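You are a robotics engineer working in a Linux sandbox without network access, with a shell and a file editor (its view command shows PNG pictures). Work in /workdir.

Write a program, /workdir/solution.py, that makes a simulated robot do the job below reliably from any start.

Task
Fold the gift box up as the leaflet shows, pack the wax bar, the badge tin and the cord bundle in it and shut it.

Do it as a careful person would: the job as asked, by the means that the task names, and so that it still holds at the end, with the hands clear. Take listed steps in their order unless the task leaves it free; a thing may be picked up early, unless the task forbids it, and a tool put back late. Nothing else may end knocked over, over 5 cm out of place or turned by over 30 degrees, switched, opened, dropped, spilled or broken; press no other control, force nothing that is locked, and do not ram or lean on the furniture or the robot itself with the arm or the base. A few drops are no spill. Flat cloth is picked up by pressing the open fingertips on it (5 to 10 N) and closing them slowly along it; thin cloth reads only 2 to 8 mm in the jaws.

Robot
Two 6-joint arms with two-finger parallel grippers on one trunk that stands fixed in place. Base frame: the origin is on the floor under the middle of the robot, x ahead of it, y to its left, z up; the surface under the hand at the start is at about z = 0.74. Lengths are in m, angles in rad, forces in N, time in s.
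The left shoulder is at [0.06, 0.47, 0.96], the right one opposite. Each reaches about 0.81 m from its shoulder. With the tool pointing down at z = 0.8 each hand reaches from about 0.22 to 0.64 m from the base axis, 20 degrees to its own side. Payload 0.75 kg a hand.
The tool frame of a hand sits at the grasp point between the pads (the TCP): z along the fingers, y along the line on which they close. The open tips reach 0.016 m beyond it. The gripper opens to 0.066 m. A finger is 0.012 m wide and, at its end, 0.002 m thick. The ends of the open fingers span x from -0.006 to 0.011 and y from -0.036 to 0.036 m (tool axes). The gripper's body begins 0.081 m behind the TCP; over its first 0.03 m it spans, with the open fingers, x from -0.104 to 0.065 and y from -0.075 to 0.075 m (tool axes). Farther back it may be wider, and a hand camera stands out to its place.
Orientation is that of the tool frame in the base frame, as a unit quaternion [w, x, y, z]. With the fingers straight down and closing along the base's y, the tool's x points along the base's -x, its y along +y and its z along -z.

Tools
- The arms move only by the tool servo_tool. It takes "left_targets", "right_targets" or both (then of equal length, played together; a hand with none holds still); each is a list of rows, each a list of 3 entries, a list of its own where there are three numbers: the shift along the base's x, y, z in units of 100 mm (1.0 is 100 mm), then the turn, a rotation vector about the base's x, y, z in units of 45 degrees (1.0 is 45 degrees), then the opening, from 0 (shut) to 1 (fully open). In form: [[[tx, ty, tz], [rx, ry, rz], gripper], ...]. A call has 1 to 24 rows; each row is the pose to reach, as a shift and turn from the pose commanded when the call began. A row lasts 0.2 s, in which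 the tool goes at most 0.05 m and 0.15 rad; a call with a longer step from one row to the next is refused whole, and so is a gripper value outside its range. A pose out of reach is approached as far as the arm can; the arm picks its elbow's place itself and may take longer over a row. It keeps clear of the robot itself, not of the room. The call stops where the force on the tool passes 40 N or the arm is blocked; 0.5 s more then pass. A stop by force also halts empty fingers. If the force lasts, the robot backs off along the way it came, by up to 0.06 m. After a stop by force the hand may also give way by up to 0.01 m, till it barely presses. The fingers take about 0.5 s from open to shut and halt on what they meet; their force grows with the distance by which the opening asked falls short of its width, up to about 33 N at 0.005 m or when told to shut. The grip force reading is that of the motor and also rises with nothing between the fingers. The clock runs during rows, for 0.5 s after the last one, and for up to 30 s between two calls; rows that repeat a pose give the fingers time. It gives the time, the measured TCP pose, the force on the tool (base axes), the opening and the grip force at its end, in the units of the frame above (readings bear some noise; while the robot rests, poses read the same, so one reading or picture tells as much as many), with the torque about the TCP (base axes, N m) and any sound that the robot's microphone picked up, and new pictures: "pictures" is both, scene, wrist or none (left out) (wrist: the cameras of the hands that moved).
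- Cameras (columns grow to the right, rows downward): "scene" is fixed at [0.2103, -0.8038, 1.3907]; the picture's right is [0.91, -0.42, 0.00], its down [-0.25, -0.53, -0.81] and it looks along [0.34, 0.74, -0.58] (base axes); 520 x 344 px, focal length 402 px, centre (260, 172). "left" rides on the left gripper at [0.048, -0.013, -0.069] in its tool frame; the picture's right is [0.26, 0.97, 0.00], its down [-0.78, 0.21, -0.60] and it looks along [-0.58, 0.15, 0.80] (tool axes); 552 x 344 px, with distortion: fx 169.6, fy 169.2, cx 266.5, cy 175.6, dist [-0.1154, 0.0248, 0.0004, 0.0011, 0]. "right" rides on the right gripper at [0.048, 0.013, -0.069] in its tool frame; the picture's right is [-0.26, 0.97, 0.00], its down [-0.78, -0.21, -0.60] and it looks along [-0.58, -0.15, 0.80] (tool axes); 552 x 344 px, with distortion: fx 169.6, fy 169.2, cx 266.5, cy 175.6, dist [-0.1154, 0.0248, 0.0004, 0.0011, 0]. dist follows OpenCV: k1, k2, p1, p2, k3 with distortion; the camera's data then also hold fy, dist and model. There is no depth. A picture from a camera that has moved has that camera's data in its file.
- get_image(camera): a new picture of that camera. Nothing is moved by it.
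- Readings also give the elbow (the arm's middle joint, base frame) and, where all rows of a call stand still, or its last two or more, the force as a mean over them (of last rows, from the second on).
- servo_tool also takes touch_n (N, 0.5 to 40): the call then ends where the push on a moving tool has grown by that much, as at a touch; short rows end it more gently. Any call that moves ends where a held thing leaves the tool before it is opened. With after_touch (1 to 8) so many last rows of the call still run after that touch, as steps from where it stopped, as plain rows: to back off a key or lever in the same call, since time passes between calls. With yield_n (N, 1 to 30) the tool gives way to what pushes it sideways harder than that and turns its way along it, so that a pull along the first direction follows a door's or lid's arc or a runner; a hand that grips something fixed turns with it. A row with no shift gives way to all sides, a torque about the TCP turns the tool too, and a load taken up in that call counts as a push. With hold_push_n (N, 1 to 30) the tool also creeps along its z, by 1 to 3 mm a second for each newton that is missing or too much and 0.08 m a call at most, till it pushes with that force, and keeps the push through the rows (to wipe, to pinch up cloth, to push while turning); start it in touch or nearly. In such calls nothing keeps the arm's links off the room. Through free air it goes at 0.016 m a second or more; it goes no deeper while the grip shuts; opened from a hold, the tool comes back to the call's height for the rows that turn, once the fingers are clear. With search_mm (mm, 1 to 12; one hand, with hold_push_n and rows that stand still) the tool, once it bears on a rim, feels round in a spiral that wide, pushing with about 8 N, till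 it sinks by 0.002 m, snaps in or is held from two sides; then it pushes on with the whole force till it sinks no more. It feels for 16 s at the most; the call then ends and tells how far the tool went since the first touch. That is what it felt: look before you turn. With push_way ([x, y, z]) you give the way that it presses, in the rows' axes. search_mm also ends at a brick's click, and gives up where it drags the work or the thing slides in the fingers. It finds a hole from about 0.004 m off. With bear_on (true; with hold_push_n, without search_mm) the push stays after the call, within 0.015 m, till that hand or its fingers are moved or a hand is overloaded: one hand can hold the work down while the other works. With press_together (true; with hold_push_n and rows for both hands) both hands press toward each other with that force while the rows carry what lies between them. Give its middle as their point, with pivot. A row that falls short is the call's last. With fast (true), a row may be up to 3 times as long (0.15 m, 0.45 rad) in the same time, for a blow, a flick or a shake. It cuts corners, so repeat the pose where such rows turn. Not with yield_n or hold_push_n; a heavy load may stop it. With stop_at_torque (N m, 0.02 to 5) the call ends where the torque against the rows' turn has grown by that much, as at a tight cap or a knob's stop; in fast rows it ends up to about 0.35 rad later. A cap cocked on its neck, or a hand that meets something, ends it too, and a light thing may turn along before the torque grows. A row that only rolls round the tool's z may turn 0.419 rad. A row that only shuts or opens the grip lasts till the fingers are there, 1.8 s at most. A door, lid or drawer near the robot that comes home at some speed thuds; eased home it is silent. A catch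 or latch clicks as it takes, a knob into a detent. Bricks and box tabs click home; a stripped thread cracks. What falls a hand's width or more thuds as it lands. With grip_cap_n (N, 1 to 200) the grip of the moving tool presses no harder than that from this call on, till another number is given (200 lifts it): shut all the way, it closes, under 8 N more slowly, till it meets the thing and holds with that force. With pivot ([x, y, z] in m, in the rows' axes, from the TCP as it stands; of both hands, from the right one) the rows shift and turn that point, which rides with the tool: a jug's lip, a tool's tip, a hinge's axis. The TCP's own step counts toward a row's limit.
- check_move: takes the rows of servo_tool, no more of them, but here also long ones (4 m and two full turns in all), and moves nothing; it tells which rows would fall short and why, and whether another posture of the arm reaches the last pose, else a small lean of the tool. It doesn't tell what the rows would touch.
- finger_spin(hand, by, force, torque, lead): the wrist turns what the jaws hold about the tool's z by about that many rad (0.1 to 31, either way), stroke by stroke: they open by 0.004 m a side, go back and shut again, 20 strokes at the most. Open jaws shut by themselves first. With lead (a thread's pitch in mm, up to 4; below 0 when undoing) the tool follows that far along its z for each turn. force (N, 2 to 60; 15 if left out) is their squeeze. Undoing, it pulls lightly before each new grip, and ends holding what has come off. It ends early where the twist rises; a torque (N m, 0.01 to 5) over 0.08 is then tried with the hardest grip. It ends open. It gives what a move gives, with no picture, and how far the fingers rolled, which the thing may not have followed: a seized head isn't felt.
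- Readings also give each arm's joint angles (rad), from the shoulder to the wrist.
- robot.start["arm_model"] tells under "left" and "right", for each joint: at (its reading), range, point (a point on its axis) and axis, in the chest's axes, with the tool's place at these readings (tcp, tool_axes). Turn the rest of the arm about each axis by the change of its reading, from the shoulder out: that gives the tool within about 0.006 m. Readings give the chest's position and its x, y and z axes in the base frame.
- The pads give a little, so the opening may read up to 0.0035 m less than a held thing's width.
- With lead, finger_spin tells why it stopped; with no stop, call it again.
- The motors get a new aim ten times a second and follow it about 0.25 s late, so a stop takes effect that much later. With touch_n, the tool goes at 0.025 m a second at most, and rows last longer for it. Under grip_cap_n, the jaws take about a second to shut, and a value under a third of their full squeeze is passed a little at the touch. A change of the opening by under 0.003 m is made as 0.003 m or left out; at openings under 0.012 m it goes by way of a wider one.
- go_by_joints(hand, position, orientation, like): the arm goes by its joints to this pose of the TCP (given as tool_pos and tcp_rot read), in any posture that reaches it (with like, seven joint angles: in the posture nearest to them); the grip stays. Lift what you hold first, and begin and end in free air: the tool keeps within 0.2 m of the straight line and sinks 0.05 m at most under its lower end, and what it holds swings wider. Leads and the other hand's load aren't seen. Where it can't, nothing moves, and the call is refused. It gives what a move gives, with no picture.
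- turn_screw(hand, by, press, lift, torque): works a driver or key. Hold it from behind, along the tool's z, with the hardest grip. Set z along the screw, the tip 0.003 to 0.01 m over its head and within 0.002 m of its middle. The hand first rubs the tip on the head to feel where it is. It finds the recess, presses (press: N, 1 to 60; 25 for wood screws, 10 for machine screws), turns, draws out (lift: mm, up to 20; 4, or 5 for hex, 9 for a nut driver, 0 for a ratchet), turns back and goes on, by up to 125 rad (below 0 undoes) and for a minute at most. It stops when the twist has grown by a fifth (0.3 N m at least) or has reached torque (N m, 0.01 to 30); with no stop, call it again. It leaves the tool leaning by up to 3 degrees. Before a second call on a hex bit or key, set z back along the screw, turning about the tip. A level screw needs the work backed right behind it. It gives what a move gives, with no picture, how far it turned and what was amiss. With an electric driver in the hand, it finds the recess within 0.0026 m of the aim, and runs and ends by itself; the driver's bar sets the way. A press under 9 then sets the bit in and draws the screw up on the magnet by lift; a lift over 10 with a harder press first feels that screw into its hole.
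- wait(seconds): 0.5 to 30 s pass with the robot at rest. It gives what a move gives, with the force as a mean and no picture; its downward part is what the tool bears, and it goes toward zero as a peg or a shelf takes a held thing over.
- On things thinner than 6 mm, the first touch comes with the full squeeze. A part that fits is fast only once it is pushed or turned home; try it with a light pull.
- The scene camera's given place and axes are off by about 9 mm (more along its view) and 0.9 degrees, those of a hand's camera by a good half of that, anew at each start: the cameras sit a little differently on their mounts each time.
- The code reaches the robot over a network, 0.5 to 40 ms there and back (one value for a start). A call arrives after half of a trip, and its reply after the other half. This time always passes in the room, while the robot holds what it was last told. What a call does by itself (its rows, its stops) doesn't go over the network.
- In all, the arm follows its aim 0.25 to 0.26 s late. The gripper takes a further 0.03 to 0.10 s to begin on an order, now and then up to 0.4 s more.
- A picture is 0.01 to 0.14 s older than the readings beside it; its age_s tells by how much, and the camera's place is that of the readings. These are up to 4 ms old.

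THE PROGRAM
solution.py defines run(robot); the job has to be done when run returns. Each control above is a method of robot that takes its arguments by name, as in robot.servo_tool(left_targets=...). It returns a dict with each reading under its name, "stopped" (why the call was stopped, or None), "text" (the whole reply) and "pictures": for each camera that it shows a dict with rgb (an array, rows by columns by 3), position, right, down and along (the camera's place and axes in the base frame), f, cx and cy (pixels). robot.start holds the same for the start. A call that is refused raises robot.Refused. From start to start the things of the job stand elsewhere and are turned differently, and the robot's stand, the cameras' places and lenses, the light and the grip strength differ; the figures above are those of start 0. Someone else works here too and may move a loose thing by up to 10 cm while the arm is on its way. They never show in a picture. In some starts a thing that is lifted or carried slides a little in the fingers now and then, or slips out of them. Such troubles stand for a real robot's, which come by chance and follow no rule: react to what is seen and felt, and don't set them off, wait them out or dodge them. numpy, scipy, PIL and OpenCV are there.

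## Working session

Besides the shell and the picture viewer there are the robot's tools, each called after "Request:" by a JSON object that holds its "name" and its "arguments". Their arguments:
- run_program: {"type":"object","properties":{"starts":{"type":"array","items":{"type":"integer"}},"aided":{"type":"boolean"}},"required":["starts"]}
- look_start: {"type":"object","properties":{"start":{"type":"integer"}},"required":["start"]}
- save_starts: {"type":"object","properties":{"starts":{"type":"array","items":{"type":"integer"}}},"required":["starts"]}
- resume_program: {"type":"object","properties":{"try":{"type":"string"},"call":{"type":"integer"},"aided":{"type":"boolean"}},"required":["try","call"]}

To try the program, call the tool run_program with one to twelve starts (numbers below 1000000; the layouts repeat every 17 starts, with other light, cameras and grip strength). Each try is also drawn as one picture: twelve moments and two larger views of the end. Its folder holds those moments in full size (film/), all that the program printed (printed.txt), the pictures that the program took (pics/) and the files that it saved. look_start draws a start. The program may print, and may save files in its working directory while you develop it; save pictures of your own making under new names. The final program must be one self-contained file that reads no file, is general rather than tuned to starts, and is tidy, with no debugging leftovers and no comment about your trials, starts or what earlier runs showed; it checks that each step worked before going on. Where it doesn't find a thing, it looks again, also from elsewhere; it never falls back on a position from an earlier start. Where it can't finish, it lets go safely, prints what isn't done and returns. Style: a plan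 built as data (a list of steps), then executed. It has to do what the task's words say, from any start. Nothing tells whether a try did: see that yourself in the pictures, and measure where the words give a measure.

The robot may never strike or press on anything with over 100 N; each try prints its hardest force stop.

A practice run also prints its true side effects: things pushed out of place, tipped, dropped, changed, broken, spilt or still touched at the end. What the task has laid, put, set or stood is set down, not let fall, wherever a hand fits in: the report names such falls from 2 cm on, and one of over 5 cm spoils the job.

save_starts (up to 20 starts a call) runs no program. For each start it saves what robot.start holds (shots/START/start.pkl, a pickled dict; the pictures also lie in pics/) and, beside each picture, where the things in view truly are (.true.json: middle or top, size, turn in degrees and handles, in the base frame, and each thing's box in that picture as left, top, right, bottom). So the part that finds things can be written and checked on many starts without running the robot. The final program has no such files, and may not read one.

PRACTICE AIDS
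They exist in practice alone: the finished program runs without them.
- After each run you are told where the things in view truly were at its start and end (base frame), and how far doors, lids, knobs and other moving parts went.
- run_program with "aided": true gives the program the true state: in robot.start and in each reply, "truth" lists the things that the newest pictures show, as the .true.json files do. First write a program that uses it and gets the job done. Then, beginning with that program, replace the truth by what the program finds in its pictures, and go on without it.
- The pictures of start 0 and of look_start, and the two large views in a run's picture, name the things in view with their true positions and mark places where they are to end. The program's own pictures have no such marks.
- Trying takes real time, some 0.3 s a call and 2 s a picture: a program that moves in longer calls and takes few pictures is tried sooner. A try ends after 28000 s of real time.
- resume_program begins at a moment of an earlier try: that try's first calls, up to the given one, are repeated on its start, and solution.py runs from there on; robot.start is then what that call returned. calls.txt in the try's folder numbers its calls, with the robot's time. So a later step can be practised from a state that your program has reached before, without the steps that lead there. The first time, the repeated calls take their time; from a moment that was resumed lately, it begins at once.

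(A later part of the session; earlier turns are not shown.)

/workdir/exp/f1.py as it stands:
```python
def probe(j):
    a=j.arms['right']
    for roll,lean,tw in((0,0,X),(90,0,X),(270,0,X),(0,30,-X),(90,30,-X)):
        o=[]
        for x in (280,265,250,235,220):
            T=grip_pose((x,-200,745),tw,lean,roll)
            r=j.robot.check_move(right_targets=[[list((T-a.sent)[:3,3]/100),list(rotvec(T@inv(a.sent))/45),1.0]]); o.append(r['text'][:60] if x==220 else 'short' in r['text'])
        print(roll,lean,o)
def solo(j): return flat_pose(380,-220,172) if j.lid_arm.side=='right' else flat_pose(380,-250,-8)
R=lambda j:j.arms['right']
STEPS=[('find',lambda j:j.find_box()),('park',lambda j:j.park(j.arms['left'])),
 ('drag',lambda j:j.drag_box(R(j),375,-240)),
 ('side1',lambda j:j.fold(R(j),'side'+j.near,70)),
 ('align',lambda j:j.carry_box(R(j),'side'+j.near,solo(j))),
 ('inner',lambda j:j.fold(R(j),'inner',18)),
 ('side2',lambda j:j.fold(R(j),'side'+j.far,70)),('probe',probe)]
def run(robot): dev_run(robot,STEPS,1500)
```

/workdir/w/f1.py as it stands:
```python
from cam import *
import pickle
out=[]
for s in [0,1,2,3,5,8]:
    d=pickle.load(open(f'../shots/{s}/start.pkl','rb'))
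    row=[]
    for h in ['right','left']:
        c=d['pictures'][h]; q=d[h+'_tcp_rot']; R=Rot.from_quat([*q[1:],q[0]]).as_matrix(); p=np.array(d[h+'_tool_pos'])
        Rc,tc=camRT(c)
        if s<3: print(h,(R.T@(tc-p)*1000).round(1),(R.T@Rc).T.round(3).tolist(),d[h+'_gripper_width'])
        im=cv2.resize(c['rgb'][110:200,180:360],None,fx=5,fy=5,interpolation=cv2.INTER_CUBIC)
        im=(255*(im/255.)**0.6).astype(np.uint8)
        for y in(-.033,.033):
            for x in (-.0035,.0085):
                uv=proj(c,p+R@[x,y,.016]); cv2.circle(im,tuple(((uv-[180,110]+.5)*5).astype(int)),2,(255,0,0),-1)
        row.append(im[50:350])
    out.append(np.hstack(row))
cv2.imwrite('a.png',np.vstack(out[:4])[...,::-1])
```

```bash
cd /workdir && ls && wc -l src/* exp/devkit.py exp/f1.py && cat src/a_geom.py src/b_box.py
```

```text
build.sh
exp
old
pics
runs
shots
solution.py
src
start0
w
   81 src/a_geom.py
  115 src/b_box.py
  124 src/c_cam.py
   65 src/d_kin.py
  190 src/e_track.py
  165 src/f_arm.py
  168 src/g_job.py
   98 exp/devkit.py
   17 exp/f1.py
 1023 total
import re
from collections import namedtuple

import cv2
import numpy as np
from scipy.linalg import block_diag
from scipy.ndimage import map_coordinates
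from scipy.spatial.transform import Rotation

# ---------------------------------------------------------------- geometry
# Lengths are in mm and angles in degrees; poses are 4 x 4 matrices.

TABLE_Z = 740.0
X, Y, Z = np.eye(3)


def vec(*values):
    return np.array(values, float)


def unit(v):
    return v / np.maximum(np.linalg.norm(v, axis=-1, keepdims=True), 1e-9)


def rot(axis, angle=None):
    """Rotation by an angle about an axis, or by a rotation vector."""
    v = np.asarray(axis, float)
    if angle is not None:
        v = unit(v) * angle
    return cv2.Rodrigues(np.radians(v))[0]


def rotvec(R):
    return Rotation.from_matrix(R[:3, :3]).as_rotvec(degrees=True)


def pose(R=None, p=None):
    T = np.eye(4)
    if R is not None:
        T[:3, :3] = R
    if p is not None:
        T[:3, 3] = p
    return T


def inv(T):
    return pose(T[:3, :3].T, -T[:3, :3].T @ T[:3, 3])


def apply(T, points):
    return np.asarray(points, float) @ T[:3, :3].T + T[:3, 3]


def turn_about(point, axis, angle):
    R = rot(axis, angle)
    return pose(R, point - R @ point)


def flat_pose(x, y, yaw, z=TABLE_Z):
    return pose(rot(Z, yaw), (x, y, z))


def yaw_of(T):
    return np.degrees(np.arctan2(T[1, 0], T[0, 0]))


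def wrap(angle, period=360.0):
    return (angle + period / 2) % period - period / 2


def blend(A, B, t, point):
    """A pose between two others, with this point of their own frame on a straight line."""
    R = rot(t * rotvec(B[:3, :3] @ A[:3, :3].T)) @ A[:3, :3]
    return pose(R, (1 - t) * apply(A, point) + t * apply(B, point) - R @ point)


def orthonormal(R):
    u, _, vt = np.linalg.svd(R)
    return u @ vt


# ---------------------------------------------------------------- the box
# Box frame: origin on the table under the middle of the floor, y toward the lid.

CARD = 3.0
HALF_W, HALF_D, WALL = 76.5, 81.5, 51.0
EAR_Y, TOP_Y, INNER_Y, LID_Y, FLAP_Y, WING_X = 78.2, 132.6, 139.3, 132.4, 285.0, 72.0


def band(x0, y0, x1, y1):
    return [(-x0, y0), (x0, y0), (x1, y1), (-x1, y1)]


def make_panels():
    """name: (parent, point on the crease, way from the crease into the panel, outline)."""
    panels = {
        'floor': (None, None, None, band(HALF_W, -HALF_D, HALF_W, HALF_D)),
        'front': ('floor', (0, -HALF_D), (0, -1), band(HALF_W, -HALF_D, HALF_W, -TOP_Y)),
        'rim': ('front', (0, -TOP_Y), (0, -1), band(73.5, -TOP_Y, 73.5, -INNER_Y)),
        'inner': ('rim', (0, -INNER_Y), (0, -1), band(73.0, -INNER_Y, 70.5, -187.5)),
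        'back': ('floor', (0, HALF_D), (0, 1), band(HALF_W, HALF_D, HALF_W, LID_Y)),
        'lid': ('back', (0, LID_Y), (0, 1), band(WING_X, LID_Y, WING_X, FLAP_Y)),
        'flap': ('lid', (0, FLAP_Y), (0, 1), band(67.0, FLAP_Y, 55.5, 328.0)),
    }
    wing = [(WING_X, 138), (82, 141), (92, 148), (104, 163), (115, 186), (115, 262), (WING_X, 279)]
    for s, tag in ((1, '+'), (-1, '-')):
        def mirror(outline, sy=1):
            return [(s * x, sy * y) for x, y in outline]
        side = [(HALF_W, -EAR_Y), (127.5, -EAR_Y), (127.5, EAR_Y), (HALF_W, EAR_Y)]
        panels['side' + tag] = ('floor', (s * HALF_W, 0), (s, 0), mirror(side))
        for sy, name, end in ((-1, 'front ear', 138.0), (1, 'back ear', 136.0)):
            ear = [(79.5, EAR_Y), (125.5, EAR_Y), (125.5, end - 20), (116.5, end), (79.5, end)]
            panels[name + tag] = ('side' + tag, (s * 102.5, sy * EAR_Y), (0, sy), mirror(ear, sy))
        panels['wing' + tag] = ('lid', (s * WING_X, 209), (s, 0), mirror(wing))
        tab = [(25, -187.5), (58, -187.5), (56, -190.5), (27, -190.5)]
        panels['tab' + tag] = ('inner', (s * 41.5, -187.5), (0, -1), mirror(tab))
    return panels


class Panel:
    """A convex piece of the flat blank and the crease that it hangs on."""

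    def __init__(self, parent, point, way, outline):
        self.parent = parent
        corners = np.array(outline, float)
        ahead = np.roll(corners, -1, 0)
        if np.sum(corners[:, 0] * ahead[:, 1] - corners[:, 1] * ahead[:, 0]) < 0:
            corners = corners[::-1]
        self.corners = corners
        self.edges = np.roll(corners, -1, 0) - corners
        self.normals = unit(self.edges[:, ::-1] * (1, -1))
        self.offsets = np.sum(self.normals * corners, 1)
        if parent:
            self.point = vec(*point, CARD / 2)
            self.way = vec(*way, 0)
            self.axis = np.cross(self.way, Z)

    def outside(self, xy):
        """How far flat points lie outside the outline (negative inside)."""
        return np.max(xy @ self.normals.T - self.offsets, -1)


PANELS = {name: Panel(*data) for name, data in make_panels().items()}


def panel_poses(angles):
    """For each panel, the move from its place in the flat blank to its folded place."""
    poses = {}
    for name, panel in PANELS.items():
        if panel.parent is None:
            poses[name] = np.eye(4)
        elif angles.get(name):
            poses[name] = poses[panel.parent] @ turn_about(panel.point, panel.axis, angles[name])
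        else:
            poses[name] = poses[panel.parent]
    return poses


def hangs_on(name, crease):
    return name is not None and (name == crease or hangs_on(PANELS[name].parent, crease))


def edge_points(step=5.0):
    """Points along the cuts and creases of the flat blank: panel index, place, outward normal, is a crease."""
    rows = []
    for i, (name, panel) in enumerate(PANELS.items()):
        children = [p for p in PANELS.values() if p.parent == name]
        for corner, edge, normal in zip(panel.corners, panel.edges, panel.normals):
            count = int(np.linalg.norm(edge) / step)
            for t in (np.arange(count) + 0.5) / max(count, 1):
                point = corner + t * edge
                beyond = point + 0.5 * normal
                if panel.parent is None or PANELS[panel.parent].outside(beyond) > 0:
                    creased = any(child.outside(beyond) <= 0 for child in children)
                    rows.append((i, (*point, CARD / 2), (*normal, 0), creased))
    return [np.array(column) for column in zip(*rows)]


CREASES = [name for name in PANELS if name != 'floor' and not name.startswith('tab')]
EDGE_PANEL, EDGE_POINT, EDGE_NORMAL, EDGE_CREASED = edge_points()
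EDGE_MOVES = np.array([[hangs_on(name, crease) for crease in CREASES] for name in PANELS])[EDGE_PANEL]


def first_hit(poses, eye, points):
    """Share of the way from the eye to each point at which the ray first meets card."""
    nearest = np.full(len(points), np.inf)
    for name, panel in PANELS.items():
        back = inv(poses[name])
        start = apply(back, eye)
        ray = apply(back, points) - start
        t = (CARD / 2 - start[2]) / np.where(abs(ray[:, 2]) < 1e-6, 1e-6, ray[:, 2])
        hit = (t > 0) & (panel.outside(start[:2] + t[:, None] * ray[:, :2]) < 0)
        nearest = np.where(hit, np.minimum(nearest, t), nearest)
    return nearest
```

```bash
cd /workdir && cat src/c_cam.py src/d_kin.py src/e_track.py
```

```text
# ---------------------------------------------------------------- pictures

class Picture:
    """A camera picture with its lens, and the colour planes that the fits use."""

    def __init__(self, name, data, joints=None):
        self.name, self.joints = name, joints
        self.rgb = np.asarray(data['rgb'])
        self.size = vec(*self.rgb.shape[1::-1])
        self.focal = vec(data['f'], data.get('fy', data['f']))
        self.centre = vec(data['cx'], data['cy'])
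        self.dist = vec(*data.get('dist', (0, 0, 0, 0, 0)))
        axes = orthonormal(np.array([data['right'], data['down'], data['along']], float).T)
        self.read_pose = pose(axes, 1000 * vec(*data['position']))
        smooth = cv2.GaussianBlur(self.rgb.astype(np.float32), (0, 0), 0.7) + 8
        self.value = smooth.max(2) - 8
        robot = smooth[(self.value > 15) & (self.value < max(60, np.percentile(self.value, 3)))]
        self.colour = smooth / np.median(robot / robot[:, 1:2], 0)  # white balance on the robot's grey
        red, blue = self.colour[..., 0], self.colour[..., 2]
        warmth = np.log(red / blue)
        self.card = np.clip((warmth - 0.08) / 0.08, 0, 1) * (self.value > 35)
        self.table = np.clip((-warmth - 0.08) / 0.08, 0, 1) * (self.value > 35)
        self.bluish = blue - 0.72 * red

    def project(self, points):
        """Pixels of points given in the camera's frame."""
        xy = points[..., :2] / np.maximum(points[..., 2:], 1.0)
        x, y = xy[..., 0], xy[..., 1]
        k1, k2, p1, p2, k3 = self.dist
        r2 = x * x + y * y
        gain = 1 + r2 * (k1 + r2 * (k2 + r2 * k3))
        bent = np.stack([x * gain + 2 * p1 * x * y + p2 * (r2 + 2 * x * x),
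                         y * gain + p1 * (r2 + 2 * y * y) + 2 * p2 * x * y], -1)
        return self.centre + self.focal * bent

    def rays(self, pixels):
        """Rays through pixels, in the camera's frame."""
        K = np.array([[self.focal[0], 0, self.centre[0]], [0, self.focal[1], self.centre[1]], [0, 0, 1]])
        flat = np.asarray(pixels, float).reshape(-1, 1, 2)
        stop = (cv2.TERM_CRITERIA_COUNT, 30, 0)
        xy = cv2.undistortPointsIter(flat, K, self.dist, None, None, stop)[:, 0]
        return np.c_[xy, np.ones(len(xy))]

    def shows(self, points, margin=3.0):
        """Which points, given in the camera's frame, lie in the field of view."""
        pixels = self.project(points)
        ahead = np.linalg.norm(points[..., :2], axis=-1) < 3 * points[..., 2] - 30
        return ahead & np.all((pixels > margin) & (pixels < self.size - 1 - margin), -1)


def sample(plane, pixels, order=1):
    return map_coordinates(plane, [pixels[..., 1], pixels[..., 0]], order=order, mode='nearest')


def gauss_newton(residual, start, prior, spread, rounds=3, soft=0.6):
    """Robust least squares with a normal prior; gives the solution and its covariance."""
    x = np.array(start, float)
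    for _ in range(rounds):
        r = residual(x)
        J = np.stack([(residual(x + 0.01 * e) - r) / 0.01 for e in np.eye(len(x))], 1)
        weight = 1 / (1 + (r / soft) ** 2)
        H = (J.T * weight) @ J + np.diag(1 / spread ** 2)
        x -= np.linalg.solve(H, (J.T * weight) @ r + (x - prior) / spread ** 2)
    return x, np.linalg.inv(H)


# ---------------------------------------------------------------- hand and eye

TIP = vec(2.5, 0, 16.0)


def nominal_mount(side):
    s = 1 if side == 'right' else -1
    axes = np.array([[-0.256 * s, 0.9666, 0], [-0.775, -0.2055 * s, -0.598], [-0.578, -0.1535 * s, 0.802]])
    return pose(orthonormal(axes.T), (48.0, 12.6 * s, -69.5))


def finger_outline(width):
    """Points on the fingertips' outline as the hand camera sees it, and their tangents (tool frame)."""
    near, far = vec(7.3, 0, 16), vec(-2.3, 0, 16)
    strut, pad = vec(0.209, 0.413, -1), vec(-0.346, 0.091, -1)
    lines = [(near + 2.2 * Y, strut, np.arange(3, 26, 2.0), 1),
             (near, far - near, vec(0.25, 0.4, 0.6, 0.75), -1),
             (far, pad, np.arange(3, 36, 3.0), -1)]
    points = np.vstack([start + np.outer(ts, way) for start, way, ts, _ in lines]) + width / 2 * Y
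    tangents = np.vstack([np.tile(sign * way, (len(ts), 1)) for _, way, ts, sign in lines])
    return np.vstack([points, points * (1, -1, 1)]), unit(np.vstack([tangents, tangents * (-1, 1, -1)]))


def fit_mount(side, shots):
    """The camera's pose in the tool frame, from (picture, opening) pairs that show the fingertips."""
    nominal = nominal_mount(side)

    def mount(x):
        return pose(rot(x[:3]) @ nominal[:3, :3], nominal[:3, 3] + x[3:])

    def look(x, picture, width):
        points, tangents = finger_outline(width)
        back = inv(mount(x))
        uv = picture.project(apply(back, points))
        way = unit(picture.project(apply(back, points + 0.1 * tangents)) - uv)
        return uv, way[:, ::-1] * (1, -1)

    x = np.zeros(6)
    for reach in (24, 16, 10, 6, 4, 2):
        offsets = np.arange(-reach, reach + 0.01, 0.25)
        found = []
        for picture, width in shots:
            uv, normal = look(x, picture, width)
            n = normal[:, None]
            grid = uv[:, None] + n * offsets[:, None]
            inside, outside = sample(picture.value, grid - n), sample(picture.value, grid + n)
            score = (outside - inside) * (sample(picture.value, grid - 2.5 * n) < 90)
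            found.append((uv + normal * offsets[score.argmax(1), None], normal, score.max(1) > 15))

        def residual(x):
            return np.concatenate([np.sum((look(x, *shot)[0] - uv) * normal, 1)[good] / 0.3
                                   for shot, (uv, normal, good) in zip(shots, found)])

        x, _ = gauss_newton(residual, x, np.zeros(6), vec(0.5, 0.5, 0.5, 4, 4, 5), soft=max(reach / 1.5, 1.5))
    fitted = np.sum(abs(residual(x)) < 3) / sum(len(good) for _, _, good in found)
    return mount(x), fitted


# ---------------------------------------------------------------- arm kinematics

UPPER_ARM, ELBOW_OFFSET, FOREARM, HAND = 305.8, 11.23, 300.0, 199.7
JOINT_RANGE = np.degrees([[-3.05, 3.05], [-1.815, 1.2217], [0.035, 3.1], [-3.05, 3.05], [-1.83, 2.199], [-3.05, 3.05]])

STIFFNESS = vec(250, 330, 250, 60, 65, 40)  # N m / rad
FRICTION = vec(0.23, 0.67, 0.48, 0.17, 0.13, 0.31)  # by so much a moving joint trails its command
SAG = np.array([[0, 0, 0], [0.86, 0.6, 0.2], [0, 0.57, 0], [0, 0, 0.41], [0, 0, 0.36], [0, 0, 0]])  # per level link


def shoulder_of(side):
    return vec(60, 470 if side == 'left' else -470, 960)


def joints_for(side, tool, near=None):
    """Joint angles for a tool pose (the wrist posture nearest to `near`), or None out of reach."""
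    wrist = tool[:3, 3] - HAND * tool[:3, 2] - shoulder_of(side)
    distance = np.linalg.norm(wrist)
    if distance >= UPPER_ARM + FOREARM:
        return None
    bend = np.degrees(np.arccos((distance ** 2 - UPPER_ARM ** 2 - FOREARM ** 2) / (2 * UPPER_ARM * FOREARM)))
    inner = np.degrees(np.arcsin(FOREARM * np.sin(np.radians(bend)) / distance))
    q1 = np.degrees(np.arctan2(wrist[1], wrist[0]))
    q2 = np.degrees(np.arccos(wrist[2] / distance)) - inner - ELBOW_OFFSET
    q3 = bend + ELBOW_OFFSET
    R = (rot(Z, q1) @ rot(Y, q2 + q3)).T @ tool[:3, :3]
    q4, q5, q6 = np.degrees([np.arctan2(R[1, 2], R[0, 2]), np.arccos(np.clip(R[2, 2], -1, 1)),
                             np.arctan2(R[2, 1], -R[2, 0])])
    s = -1 if side == 'left' else 1
    options = [vec(s * q1, q2, q3, s * q4, q5, s * q6), vec(s * q1, q2, q3, s * q4 + 180, -q5, s * q6 + 180)]
    if near is None:
        return options[0]
    options = [near + wrap(q - near) for q in options]
    return min(options, key=lambda q: np.abs(q - near).sum())


def joint_margin(q):
    return -90.0 if q is None else np.min(np.minimum(q - JOINT_RANGE[:, 0], JOINT_RANGE[:, 1] - q))


def arm_links(side, q):
    """At these joint angles: each joint's axis, a point on each axis, and the tool's pose."""
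    s = -1 if side == 'left' else 1
    swing = rot(Z, s * q[0])
    forearm = swing @ rot(Y, q[1] + q[2])
    bent = forearm @ rot(Z, s * q[3]) @ rot(Y, q[4])
    shoulder = shoulder_of(side)
    elbow = shoulder + UPPER_ARM * (swing @ rot(Y, q[1] + ELBOW_OFFSET))[:, 2]
    wrist = elbow + FOREARM * forearm[:, 2]
    axes = np.array([s * Z, swing[:, 1], swing[:, 1], s * forearm[:, 2], bent[:, 1], s * bent[:, 2]])
    points = np.array([shoulder, shoulder, elbow, wrist, wrist, wrist])
    return axes, points, pose(bent @ rot(Z, s * q[5]), wrist + HAND * bent[:, 2])


def tool_at(side, q):
    return arm_links(side, q)[2]


def give(side, q, push):
    """How far the joints give way under the arm's weight and a push of the fingertips (N)."""
    axes, points, tool = arm_links(side, q)
    links = unit(np.array([points[2] - points[1], points[3] - points[2], tool[:3, 2]]))
    sag = np.sum(SAG * (axes @ np.cross(links, -Z).T), 1)
    torque = np.sum(axes * np.cross((apply(tool, TIP) - points) / 1000, push), 1)
    return sag - np.degrees(torque / STIFFNESS)
# ---------------------------------------------------------------- tracking the box

class Outline:
    """Where a camera (posed in the box frame) should see card against the bare table."""

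    def __init__(self, picture, camera, angles, chosen=slice(None)):
        poses = panel_poses(angles)
        stack = np.array(list(poses.values()))[EDGE_PANEL[chosen]]
        R, eye, back = stack[:, :3, :3], camera[:3, 3], inv(camera)
        middle = np.einsum('nij,nj->ni', R, EDGE_POINT[chosen]) + stack[:, :3, 3]
        outward = np.einsum('nij,nj->ni', R, EDGE_NORMAL[chosen])
        tangent = np.cross(R[:, :, 2], outward)
        across = unit(np.cross(tangent, middle - eye))
        across *= np.where(np.sum(across * outward, 1) < 0, -1, 1)[:, None]
        face = R[:, :, 2] * np.sign(np.sum(across * R[:, :, 2], 1))[:, None]
        self.points = middle + CARD / 2 * np.where(EDGE_CREASED[chosen, None], across, face)
        self.moves = EDGE_MOVES[chosen]
        self.picture, self.back, self.poses = picture, back, poses
        self.pixels = self.project(self.points)
        way = unit(self.project(self.points + 0.1 * tangent) - self.pixels)
        self.normal = way[:, ::-1] * (1, -1)
        self.normal *= np.sign(np.sum(self.normal * (self.project(self.points + across) - self.pixels), 1))[:, None]
        pixel = np.linalg.norm(middle - eye, axis=1, keepdims=True) / picture.focal[0]
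        self.free = picture.shows(apply(back, self.points), 4)
        for gap in (0.5 + 1.5 * pixel, 0.5 + 4 * pixel):
            self.free &= np.isinf(first_hit(poses, eye, self.points + across * gap))

    def project(self, points):
        return self.picture.project(apply(self.back, points))

    def agreement(self, gap=3.0):
        """For each point, from 1 (card inside and table outside) to -1 (the picture contradicts it)."""
        inside, outside = self.pixels - gap * self.normal, self.pixels + gap * self.normal
        card, table = self.picture.card, self.picture.table
        wrong = np.maximum(sample(table, inside), sample(card, outside))
        return self.free * (sample(card, inside) * sample(table, outside) - wrong)

    def match(self, reach):
        """How far along its normal each point's edge lies in the picture, and where one was found."""
        offsets = np.arange(-np.max(reach), np.max(reach) + 0.01, 0.5)
        n = self.normal[:, None]
        grid = self.pixels[:, None] + n * offsets[:, None]
        picture = self.picture
        step = sample(picture.bluish, grid + n) - sample(picture.bluish, grid - n)
        score = step * (sample(picture.card, grid - 3 * n) > 0.5) * (sample(picture.table, grid + 3 * n) > 0.5)
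        score *= abs(offsets) <= np.reshape(reach, (-1, 1))
        best = np.argmax(score * (1 - 0.4 * abs(offsets) / offsets[-1]), 1)
        near = np.maximum(score - 0.6 * score.max(1, keepdims=True), 0) * (abs(offsets - offsets[best, None]) < 1.6)
        return near @ offsets / np.maximum(near.sum(1), 1e-6), self.free & (score.max(1) > 8) & (near.sum(1) > 0)

    def slopes(self):
        """Pixels along the normals for a turn and a shift of the whole box, and for a turn of each crease."""
        pull = np.stack([np.sum((self.project(self.points + 0.01 * e) - self.pixels) * self.normal, 1) / 0.01
                         for e in np.eye(3)], 1)
        columns = []
        for name in CREASES:
            panel, T = PANELS[name], self.poses[name]
            columns.append(np.cross(self.points - apply(T, panel.point), pull) @ (T[:3, :3] @ panel.axis))
        return np.hstack([np.radians(np.cross(self.points, pull)), pull, np.radians(np.array(columns).T) * self.moves])


class Estimate:
    """A Kalman filter over the box's place, its creases, and the errors of the joints and cameras."""

    JOINTS = {'left': slice(4, 10), 'right': slice(10, 16)}
    CAMERAS = {'scene': slice(16, 22), 'left': slice(22, 28), 'right': slice(28, 34)}
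    FOLDS = slice(34, None)
    JITTER = vec(0.15, 0.15, 0.15, 0.5, 0.5, 0.5)

    def __init__(self, mounts):
        self.mounts = mounts
        self.x = np.r_[0, 0, 0, TABLE_Z, np.zeros(30 + len(CREASES))]
        joints, hand = (0.3, 0.5, 0.5, 1.5, 1.8, 1.8), (0.4, 0.4, 0.4, 0.3, 0.3, 0.3)
        spread = np.r_[20, 20, 5, 1.5, joints, joints, 0.7, 0.7, 0.7, 7, 7, 7, hand, hand, [0.1] * len(CREASES)]
        self.P = np.diag(spread ** 2)

    @property
    def box(self):
        return flat_pose(*self.x[:4])

    @property
    def angles(self):
        return dict(zip(CREASES, self.x[self.FOLDS]))

    def offsets(self, side):
        return self.x[self.JOINTS[side]]

    def spread(self, crease):
        i = self.FOLDS.start + CREASES.index(crease)
        return np.sqrt(self.P[i, i])

    def reset(self, i, value, spread):
        self.x[i] = value
        self.P[i, :] = self.P[:, i] = 0
        self.P[i, i] = spread ** 2

    def expect_box(self, box, shift, turn):
        for i, (value, spread) in enumerate(((box[0, 3], shift), (box[1, 3], shift), (yaw_of(box), turn))):
            self.reset(i, value, spread)

    def expect_crease(self, crease, angle, spread):
        self.reset(self.FOLDS.start + CREASES.index(crease), angle, spread)

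    def camera(self, picture, x=None):
        """The true pose of the camera that took a picture."""
        x = self.x if x is None else x
        error = x[self.CAMERAS[picture.name]]
        if picture.name == 'scene':
            return pose(rot(error[:3]) @ picture.read_pose[:3, :3], picture.read_pose[:3, 3] + error[3:])
        tool = tool_at(picture.name, picture.joints + x[self.JOINTS[picture.name]])
        R = rot(error[:3])
        return tool @ pose(R, TIP - R @ TIP + error[3:]) @ self.mounts[picture.name]

    def view(self, picture, u):
        """The camera's pose in the box frame; u is the state followed by this one picture's own error."""
        return inv(flat_pose(*u[:4])) @ self.camera(picture, u) @ pose(rot(u[-6:-3]), u[-3:])

    def outline(self, picture, u, chosen=slice(None)):
        return Outline(picture, self.view(picture, u), dict(zip(CREASES, u[self.FOLDS])), chosen)

    def slopes(self, picture, u, outline):
        """Pixels along the outline's normals for a change of each entry of u."""
        H = np.zeros((6 + len(CREASES), len(u)))
        H[6:, self.FOLDS.start:-6] = np.eye(len(CREASES))
        here = self.view(picture, u)
        used = np.r_[0:4, self.JOINTS.get(picture.name, slice(0, 0)), self.CAMERAS[picture.name], -6:0]
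        for i in used:
            move = here @ inv(self.view(picture, u + 0.01 * np.eye(len(u))[i]))
            H[:6, i] = np.r_[rotvec(move), move[:3, 3]] / 0.01
        return outline.slopes() @ H

    def scan(self, picture, u, crease, spread):
        """The angle of a doubtful crease at which the outline agrees best with the picture."""
        i = self.FOLDS.start + CREASES.index(crease)
        chosen = EDGE_MOVES[:, CREASES.index(crease)]
        angles = np.arange(max(u[i] - 4 * spread, 0), u[i] + 3 * spread, 2.0)
        scores = [self.outline(picture, u + (a - u[i]) * np.eye(len(u))[i], chosen).agreement().sum()
                  - 0.5 * ((a - u[i]) / spread) ** 2 for a in angles]
        return angles[np.argmax(scores)] if max(scores) > 3 else u[i]

    def fit(self, picture):
        """The state that explains a picture best, its covariance, and how many outline points agree and disagree."""
        prior = np.r_[self.x, np.zeros(6)]
        P = block_diag(self.P, np.diag(self.JITTER ** 2))
        known, u = np.linalg.inv(P), prior.copy()
        doubtful = [name for name in CREASES if self.spread(name) > 6]
        firm = ~EDGE_MOVES[:, [CREASES.index(name) for name in doubtful]].any(1)
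        for turn, limit in enumerate((40, 26, 14, 7, 4, 5, 3, 2.5)):
            if turn == 5:
                for name in doubtful:
                    u[self.FOLDS.start + CREASES.index(name)] = self.scan(picture, u, name, self.spread(name))
            outline = self.outline(picture, u)
            J = self.slopes(picture, u, outline)
            reach = np.minimum(2.5 + 3.5 * np.sqrt(np.sum((J @ P) * J, 1)), limit)
            gaps, found = outline.match(reach)
            found &= firm | (turn >= 5)
            J, gaps, step = J[found], gaps[found], np.zeros(len(u))
            for soft in (max(limit / 2, 1.0), max(limit / 4, 0.8), max(limit / 6, 0.6)):
                weight = 1 / (1 + ((gaps - J @ step) / soft) ** 2) / 1.2 ** 2
                information = known + (J.T * weight) @ J
                step = np.linalg.solve(information, (J.T * weight) @ gaps + known @ (prior - u))
            u += step
        agreement = self.outline(picture, u).agreement()
        surprise = (u - prior) @ known @ (u - prior)
        return u[:-6], np.linalg.inv(information)[:-6, :-6], np.sum(agreement > 0.5), np.sum(agreement < -0.5), surprise

    def update(self, picture):
        """Take a picture in if it shows the box about where it is thought to be."""
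        x, P, right, wrong, surprise = self.fit(picture)
        if right < 20 or wrong > 0.25 * right or surprise > 80:
            return False
        self.x, self.P = x, P
        return True

    def search(self, pictures, shift, turn):
        """Places within so much of the expected one, best first, where the box would cover card and no table."""
        poses = np.array(list(panel_poses(self.angles).values()))[EDGE_PANEL[::8]]
        points = np.einsum('nij,nj->ni', poses[:, :3, :3], (EDGE_POINT - 9 * EDGE_NORMAL)[::8]) + poses[:, :3, 3]
        steps = np.arange(-shift, shift + 1, 14.0)
        shifts = np.array([(dx, dy, 0) for dx in steps for dy in steps])
        views = [(p, inv(self.camera(p)), p.card - 1.5 * p.table) for p in pictures]
        found = []
        for yaw in self.x[2] + np.arange(-turn, turn + 1, 6.0):
            places = apply(flat_pose(*self.x[:2], yaw, self.x[3]), points) + shifts[:, None]
            score = np.zeros(len(shifts))
            for picture, back, plane in views:
                seen = apply(back, places)
                score += np.sum(sample(plane, picture.project(seen), 0) * picture.shows(seen, 0), 1)
            found.append((score.max(), *(self.x[:2] + shifts[score.argmax(), :2]), yaw))
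        return [flat_pose(*place) for _, *place in sorted(found, reverse=True)[:4]]
```

```bash
cd /workdir && cat src/f_arm.py src/g_job.py
```

```text
# ---------------------------------------------------------------- moving an arm

OPEN = 65.9
NO_PUSH = np.zeros(3)
Stop = namedtuple('Stop', 'pose opening push', defaults=(None, None, None))  # None: stays as it is


class Trouble(Exception):
    """A step did not go as it should."""


def grip_pose(point, toward, lean=0.0, roll=0.0, ahead=0.0):
    """The tool with its fingertips at a point and its body leaning `toward` a level direction.

    With roll 0 or 180 the jaws close along that direction, and the point lies so far `ahead` of their middle.
    """
    toward = unit(vec(toward[0], toward[1], 0))
    tilt = rot(np.cross(Z, toward), lean)
    R = tilt @ rot(Z, roll) @ np.array([np.cross(Z, toward), toward, -Z]).T
    return pose(R, vec(*point) - ahead * tilt @ toward - R @ TIP)


def tip_of(tool):
    return apply(tool, TIP)


def raised(tool, height):
    return pose(p=height * Z) @ tool


def ease(side, poses):
    """How far (degrees) a run of tool poses stays from the joints' limits and from a stretched wrist."""
    qs = [joints_for(side, tool) for tool in poses]
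    if any(q is None for q in qs) or np.abs(np.diff(qs, axis=0)).max(initial=0) > 180:
        return -90.0
    return min(min(joint_margin(q), q[4] - 8) for q in qs)


class Arm:
    """Moves one hand to true poses: allows for the joints' reading errors, sag and friction."""

    def __init__(self, robot, side):
        self.robot, self.side = robot, side
        self.estimate = None
        self.read(robot.start)
        self.aim_joints, self.aim_opening = self.joints, self.opening
        self.push, self.trim, self.heading = NO_PUSH, np.zeros(6), np.zeros(6)
        self.sent = None

    def read(self, reply):
        q = np.degrees(np.delete(reply[self.side + '_joint angles'], 2))
        finer = joints_for(self.side, pose(tool_at(self.side, q)[:3, :3], 1000 * vec(*reply[self.side + '_tool_pos'])), q)
        self.joints = q if finer is None or np.abs(finer - q).max() > 0.5 else finer
        self.opening = 1000 * reply[self.side + '_gripper_width']
        self.grip = reply[self.side + '_grip_force']
        self.force = vec(*reply[self.side + '_ft_force'])

    @property
    def offsets(self):
        return self.estimate.offsets(self.side)

    @property
    def tool(self):
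        return tool_at(self.side, self.joints + self.offsets)

    @property
    def aim(self):
        return tool_at(self.side, self.aim_joints + self.offsets)

    def synchronise(self):
        """Give the arm a command that is known exactly, where it stands."""
        self.sent = tool_at(self.side, self.aim_joints - give(self.side, self.aim_joints, NO_PUSH))
        x, y, z, w = Rotation.from_matrix(self.sent[:3, :3]).as_quat()
        self.read(self.robot.go_by_joints(hand=self.side, position=list(self.sent[:3, 3] / 1000), orientation=[w, x, y, z]))
        self.exact = True

    def send(self, rows, pictures='none', **options):
        """Play rows of (joints, opening, push)."""
        for first in range(0, len(rows), 24):
            targets = []
            for q, opening, push in rows[first:first + 24]:
                self.heading = np.clip(self.heading + (q - self.aim_joints) / 0.15, -1, 1)
                self.aim_joints, self.aim_opening, self.push = q, opening, push
                command = tool_at(self.side, q + self.trim - give(self.side, q, push) + 0.85 * FRICTION * self.heading)
                shift, turn = (command - self.sent)[:3, 3], rotvec(command @ inv(self.sent))
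                targets.append([list(shift / 100), list(turn / 45), float(np.clip(opening / OPEN, 0, 1))])
            reply = self.robot.servo_tool(**{self.side + '_targets': targets}, pictures=pictures, **options)
            self.sent = command
            self.read(reply)
            short = re.search('out of reach|fell short|falls short', reply['text'])
            if reply['stopped'] or short:
                self.aim_joints, self.aim_opening, self.push = self.joints, self.opening, NO_PUSH
                self.trim, self.heading, self.exact = np.zeros(6), np.zeros(6), False
                self.sent = tool_at(self.side, self.joints - give(self.side, self.joints, NO_PUSH))
                raise Trouble(f"the {self.side} arm halted: {reply['stopped'] or short.group()}")
        return reply

    def rows(self, stops, speed, turn):
        rows, q = [], self.aim_joints + self.offsets
        last = Stop(self.aim, self.aim_opening, self.push)
        for stop in stops:
            stop = Stop(*(old if new is None else new for old, new in zip(last, stop)))
            count = int(max(np.linalg.norm(tip_of(stop.pose) - tip_of(last.pose)) / speed,
                            np.linalg.norm(rotvec(stop.pose @ inv(last.pose))) / turn,
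                            np.linalg.norm(stop.push - last.push) / 10)) + 1
            for t in np.arange(1, count + 1) / count:
                q = joints_for(self.side, blend(last.pose, stop.pose, t, TIP), q)
                if joint_margin(q) < -2:
                    raise Trouble(f'a pose is out of the {self.side} arm\'s reach')
                rows.append((q - self.offsets, (1 - t) * last.opening + t * stop.opening, (1 - t) * last.push + t * stop.push))
            last = stop
        return rows

    def follow(self, *stops, speed=25.0, turn=5.5, **options):
        """Go through the stops; speed (mm) and turn (degrees) are for each fifth of a second."""
        return self.send(self.rows(stops, speed, turn), **options)

    def travel(self, target, opening=None, height=90.0):
        """Go to a pose with the fingertips at least so high over the table on the way."""
        def up(tool):
            return raised(tool, max(TABLE_Z + height - tip_of(tool)[2], 0))

        start, end = up(self.aim), up(target)
        if tip_of(start)[2] > tip_of(self.aim)[2] + 1:
            self.follow(Stop(start, push=NO_PUSH))
        if not self.exact:
            self.synchronise()
        q0, q1 = self.aim_joints + self.offsets, joints_for(self.side, end)
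        if joint_margin(q1) < -2:
            raise Trouble(f'a pose is out of the {self.side} arm\'s reach')
        stops, count = [], int(np.abs(q1 - q0).max() / 12) + 1
        for t in np.arange(1, count + 1) / count:
            tool = tool_at(self.side, q0 + t * (q1 - q0))
            level = raised(tool, (1 - t) * tip_of(start)[2] + t * tip_of(end)[2] - tip_of(tool)[2])
            stops.append(Stop(level if joint_margin(joints_for(self.side, level, q0 + t * (q1 - q0))) > 0 else tool, opening))
        self.trim = self.trim / 2
        self.follow(*stops, Stop(target), speed=32, turn=6.2)

    def settle(self, within=1.0):
        """In free air: trim the command till the fingertips are where they are meant to be."""
        for _ in range(3):
            if np.linalg.norm(tip_of(self.tool) - tip_of(self.aim)) < within:
                return
            error = np.clip(self.aim_joints - self.joints, -1.5, 1.5)
            self.trim = self.trim + error
            self.heading = np.clip(self.heading + error / 0.15, -1, 1)
            self.follow(Stop(), Stop())

    def press(self, target, force):
        """Set the fingertips down and bear on them with so many newtons."""
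        self.follow(Stop(target), Stop(push=-force * Z), speed=4)
        for _ in range(4):
            missing = force - self.force[2]
            if abs(missing) < 3:
                return
            self.follow(Stop(push=self.push - 0.8 * missing * Z))
        if self.force[2] < 0.5 * force:
            raise Trouble(f'the {self.side} hand found nothing to press on')

    def wait(self, seconds):
        self.read(self.robot.wait(seconds=seconds))

    def pictures(self, which='wrist'):
        reply = self.follow(Stop(), pictures=which)
        return [Picture(name, data, self.joints) for name, data in reply['pictures'].items()]
# ---------------------------------------------------------------- the job

SET = 0.58  # share of a held bend that a crease keeps
REACH = {'side': 51.0, 'inner': 55.0, 'flap': 43.0, 'wing': 43.0}  # from a flap's crease to its free edge


def cosd(angle):
    return np.cos(np.radians(angle))


def sind(angle):
    return np.sin(np.radians(angle))


def jaw_opening(length, inset, lean, angle):
    """With one fingertip `inset` behind a crease: the opening at which the other finger holds the flap at this angle."""
    lead = angle - lean
    by_pad = inset * cosd(lean) + length * (cosd(lead) - 0.087 * sind(lead)) + CARD / 2
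    by_tip = (inset * sind(angle) + CARD / 2) / max(sind(lead), 0.5)
    return max(by_pad, by_tip, 12.0)


def fork_stroke(length, rest, goal):
    """For a flap at this rest angle: the inset, the pressing force, (lean, opening) stops, and the angle reached."""
    if rest < 10:
        inset = min((OPEN - length + 5) / 2, 14)
        return inset, 22, [(-2.8, OPEN)] + [(lean, length + 1.5) for lean in (-2.8, -1.8, -0.8, 0.2, 2, 44)], 47
    inset = float(np.clip(OPEN - 6 - length * cosd(rest), 8, 20 if goal < 140 else 36))
    stops, angle = [(0, OPEN)], rest
    for lean in np.arange(0, 49, 6.0):
        stops.append((lean, min(jaw_opening(length, inset, lean, angle) - 2, OPEN)))
        angle += min(6 + 6 * inset * cosd(lean) / (length * cosd(angle - lean)), 91 + lean - angle)
    angle -= 6
    if angle - lean > 50:
        for angle in np.linspace(angle, goal, 8)[1:]:
            tilt = lean - max(angle - 140, 0) * 0.6
            stops.append((tilt, jaw_opening(length, inset, tilt, angle)))
    return inset, 15, stops, angle


class Job:
    def __init__(self, robot):
        self.robot = robot
        self.arms = {side: Arm(robot, side) for side in ('right', 'left')}
        self.first = [Picture(name, robot.start['pictures'][name], self.arms[name].joints if name in self.arms else None)
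                      for name in ('scene', 'right', 'left')]
        self.estimate = Estimate({p.name: fit_mount(p.name, [(p, self.arms[p.name].opening)])[0] for p in self.first[1:]})
        for arm in self.arms.values():
            arm.estimate = self.estimate
            arm.synchronise()

    @property
    def box(self):
        return self.estimate.box

    @property
    def angles(self):
        return self.estimate.angles

    # ------------------------------------------------------------ looking

    def refind(self, pictures, shift, turn):
        estimate = self.estimate
        for place in estimate.search(pictures, shift, turn):
            before = estimate.x.copy(), estimate.P.copy()
            estimate.expect_box(place, 15, 5)
            if any([estimate.update(picture) for picture in pictures]):
                return True
            estimate.x, estimate.P = before
        return False

    def look(self, arm, which='wrist'):
        return any([self.estimate.update(picture) for picture in arm.pictures(which)])

    def find_box(self):
        self.estimate.expect_box(flat_pose(450, -150, 0), 15, 5)
        if not self.refind(self.first, 220, 180):
            raise Trouble('the box is not to be seen')
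        lid_right = self.box[1, 1] < 0
        self.lid_arm, self.front_arm = (self.arms[s] for s in (('right', 'left') if lid_right else ('left', 'right')))
        self.near, self.far = '+-' if lid_right else '-+'

    def park(self, arm):
        out = 1 if arm.side == 'left' else -1
        arm.travel(grip_pose((330, 380 * out, TABLE_Z + 170), Y), OPEN, 150)

    def easiest(self, arm, options, poses):
        """The option whose poses suit the arm best."""
        def merit(option):
            run = poses(option)
            q = joints_for(arm.side, run[0])
            return min(ease(arm.side, run), 15) - (9 if q is None else np.abs(q - arm.aim_joints).max() / 60)
        return max(options, key=merit)

    # ------------------------------------------------------------ moving the box

    def drag_box(self, arm, x, y):
        """Slide the flat blank with the fingertips pressed on its floor."""
        shift = vec(x, y, TABLE_Z) - apply(self.box, (0, 40, 0))
        if np.linalg.norm(shift[:2]) < 25:
            return
        shift[2] = 0

        def on_floor(height):
            return grip_pose(apply(self.box, (0, 0, CARD + height)), Y)
        arm.travel(on_floor(60), OPEN)
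        self.look(arm)
        arm.follow(Stop(on_floor(6)))
        arm.press(on_floor(0), 12)
        arm.follow(Stop(pose(p=shift) @ arm.aim), speed=14)
        self.estimate.expect_box(pose(p=shift) @ self.box, 8, 3)
        arm.follow(Stop(push=NO_PUSH), Stop(raised(arm.aim, 90)))
        self.look(arm, 'both')

    def carry_box(self, arm, wall, target):
        """Slide the box to a place by a standing wall."""
        panel = PANELS[wall]

        def on_wall(box, height=0):
            return box @ grip_pose(panel.point + panel.way * 3 + (24 + height) * Z, panel.way, 0, roll)
        roll = self.easiest(arm, (0, 180), lambda r: [b @ grip_pose(panel.point + 60 * Z, panel.way, 0, r) for b in (self.box, target)])
        arm.travel(on_wall(self.box, 50), 50)
        self.look(arm)
        arm.follow(Stop(on_wall(self.box)))
        arm.follow(Stop(opening=0), grip_cap_n=14)
        arm.follow(Stop(on_wall(target)), speed=16, turn=3)
        arm.settle(2)
        arm.follow(Stop(opening=50), Stop(raised(arm.aim, 55)), grip_cap_n=200)
        self.estimate.expect_box(target, 6, 3)
        self.look(arm, 'both')

    # ------------------------------------------------------------ folding

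    def bend(self, crease):
        """A flap's angle to the panel that it is folded against."""
        return self.angles[crease] + (self.angles['rim'] if crease == 'inner' else 0)

    def fold(self, arm, crease, wanted, overbend=133, rolls=(0, 180)):
        """Raise a flap by strokes: one fingertip holds the blank down while the other finger levers the flap."""
        panel = PANELS['rim' if crease == 'inner' else crease]
        length = REACH[crease.rstrip('+-')]

        def fork(inset, lean, opening, height=0, roll=None):
            point = panel.point - inset * panel.way + (CARD / 2 + height) * Z
            return self.box @ grip_pose(point, -panel.way, lean, chosen if roll is None else roll, opening / 2)
        chosen = self.easiest(arm, rolls, lambda r: [fork(12, lean, 50, 0, r) for lean in range(0, 49, 8)])
        for _ in range(7):
            arm.travel(fork(50, 0, OPEN, 75), OPEN, 75)
            self.look(arm)
            if self.bend(crease) >= wanted:
                return
            inset, force, stops, reached = fork_stroke(length, self.bend(crease), overbend)
            lean = stops[0][0]
            arm.follow(Stop(fork(inset, lean, OPEN, 62)), Stop(fork(inset, lean, OPEN, 8)))
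            self.look(arm)
            arm.follow(Stop(fork(inset, lean, OPEN, 5)))
            arm.settle()
            arm.press(fork(inset, lean, OPEN), force)
            (lean, opening), *stops = stops[1:]
            arm.follow(Stop(fork(inset, lean, opening), opening), Stop(), speed=2)
            arm.follow(*(Stop(fork(inset, lean, opening), opening) for lean, opening in stops), speed=1.6 if False else 4, turn=4)
            arm.wait(12 if reached > 120 else 7)
            arm.follow(Stop(fork(inset, stops[-1][0], OPEN), OPEN), speed=5)
            arm.follow(Stop(push=NO_PUSH), Stop(raised(arm.aim, 50)))
            self.estimate.expect_box(self.box, 6, 2)
            for name in ('rim', 'inner') if crease == 'inner' else (crease,):
                self.estimate.expect_crease(name, SET * reached / (2 if crease == 'inner' else 1), 12)
        raise Trouble(f'the {crease} does not stay up')
```

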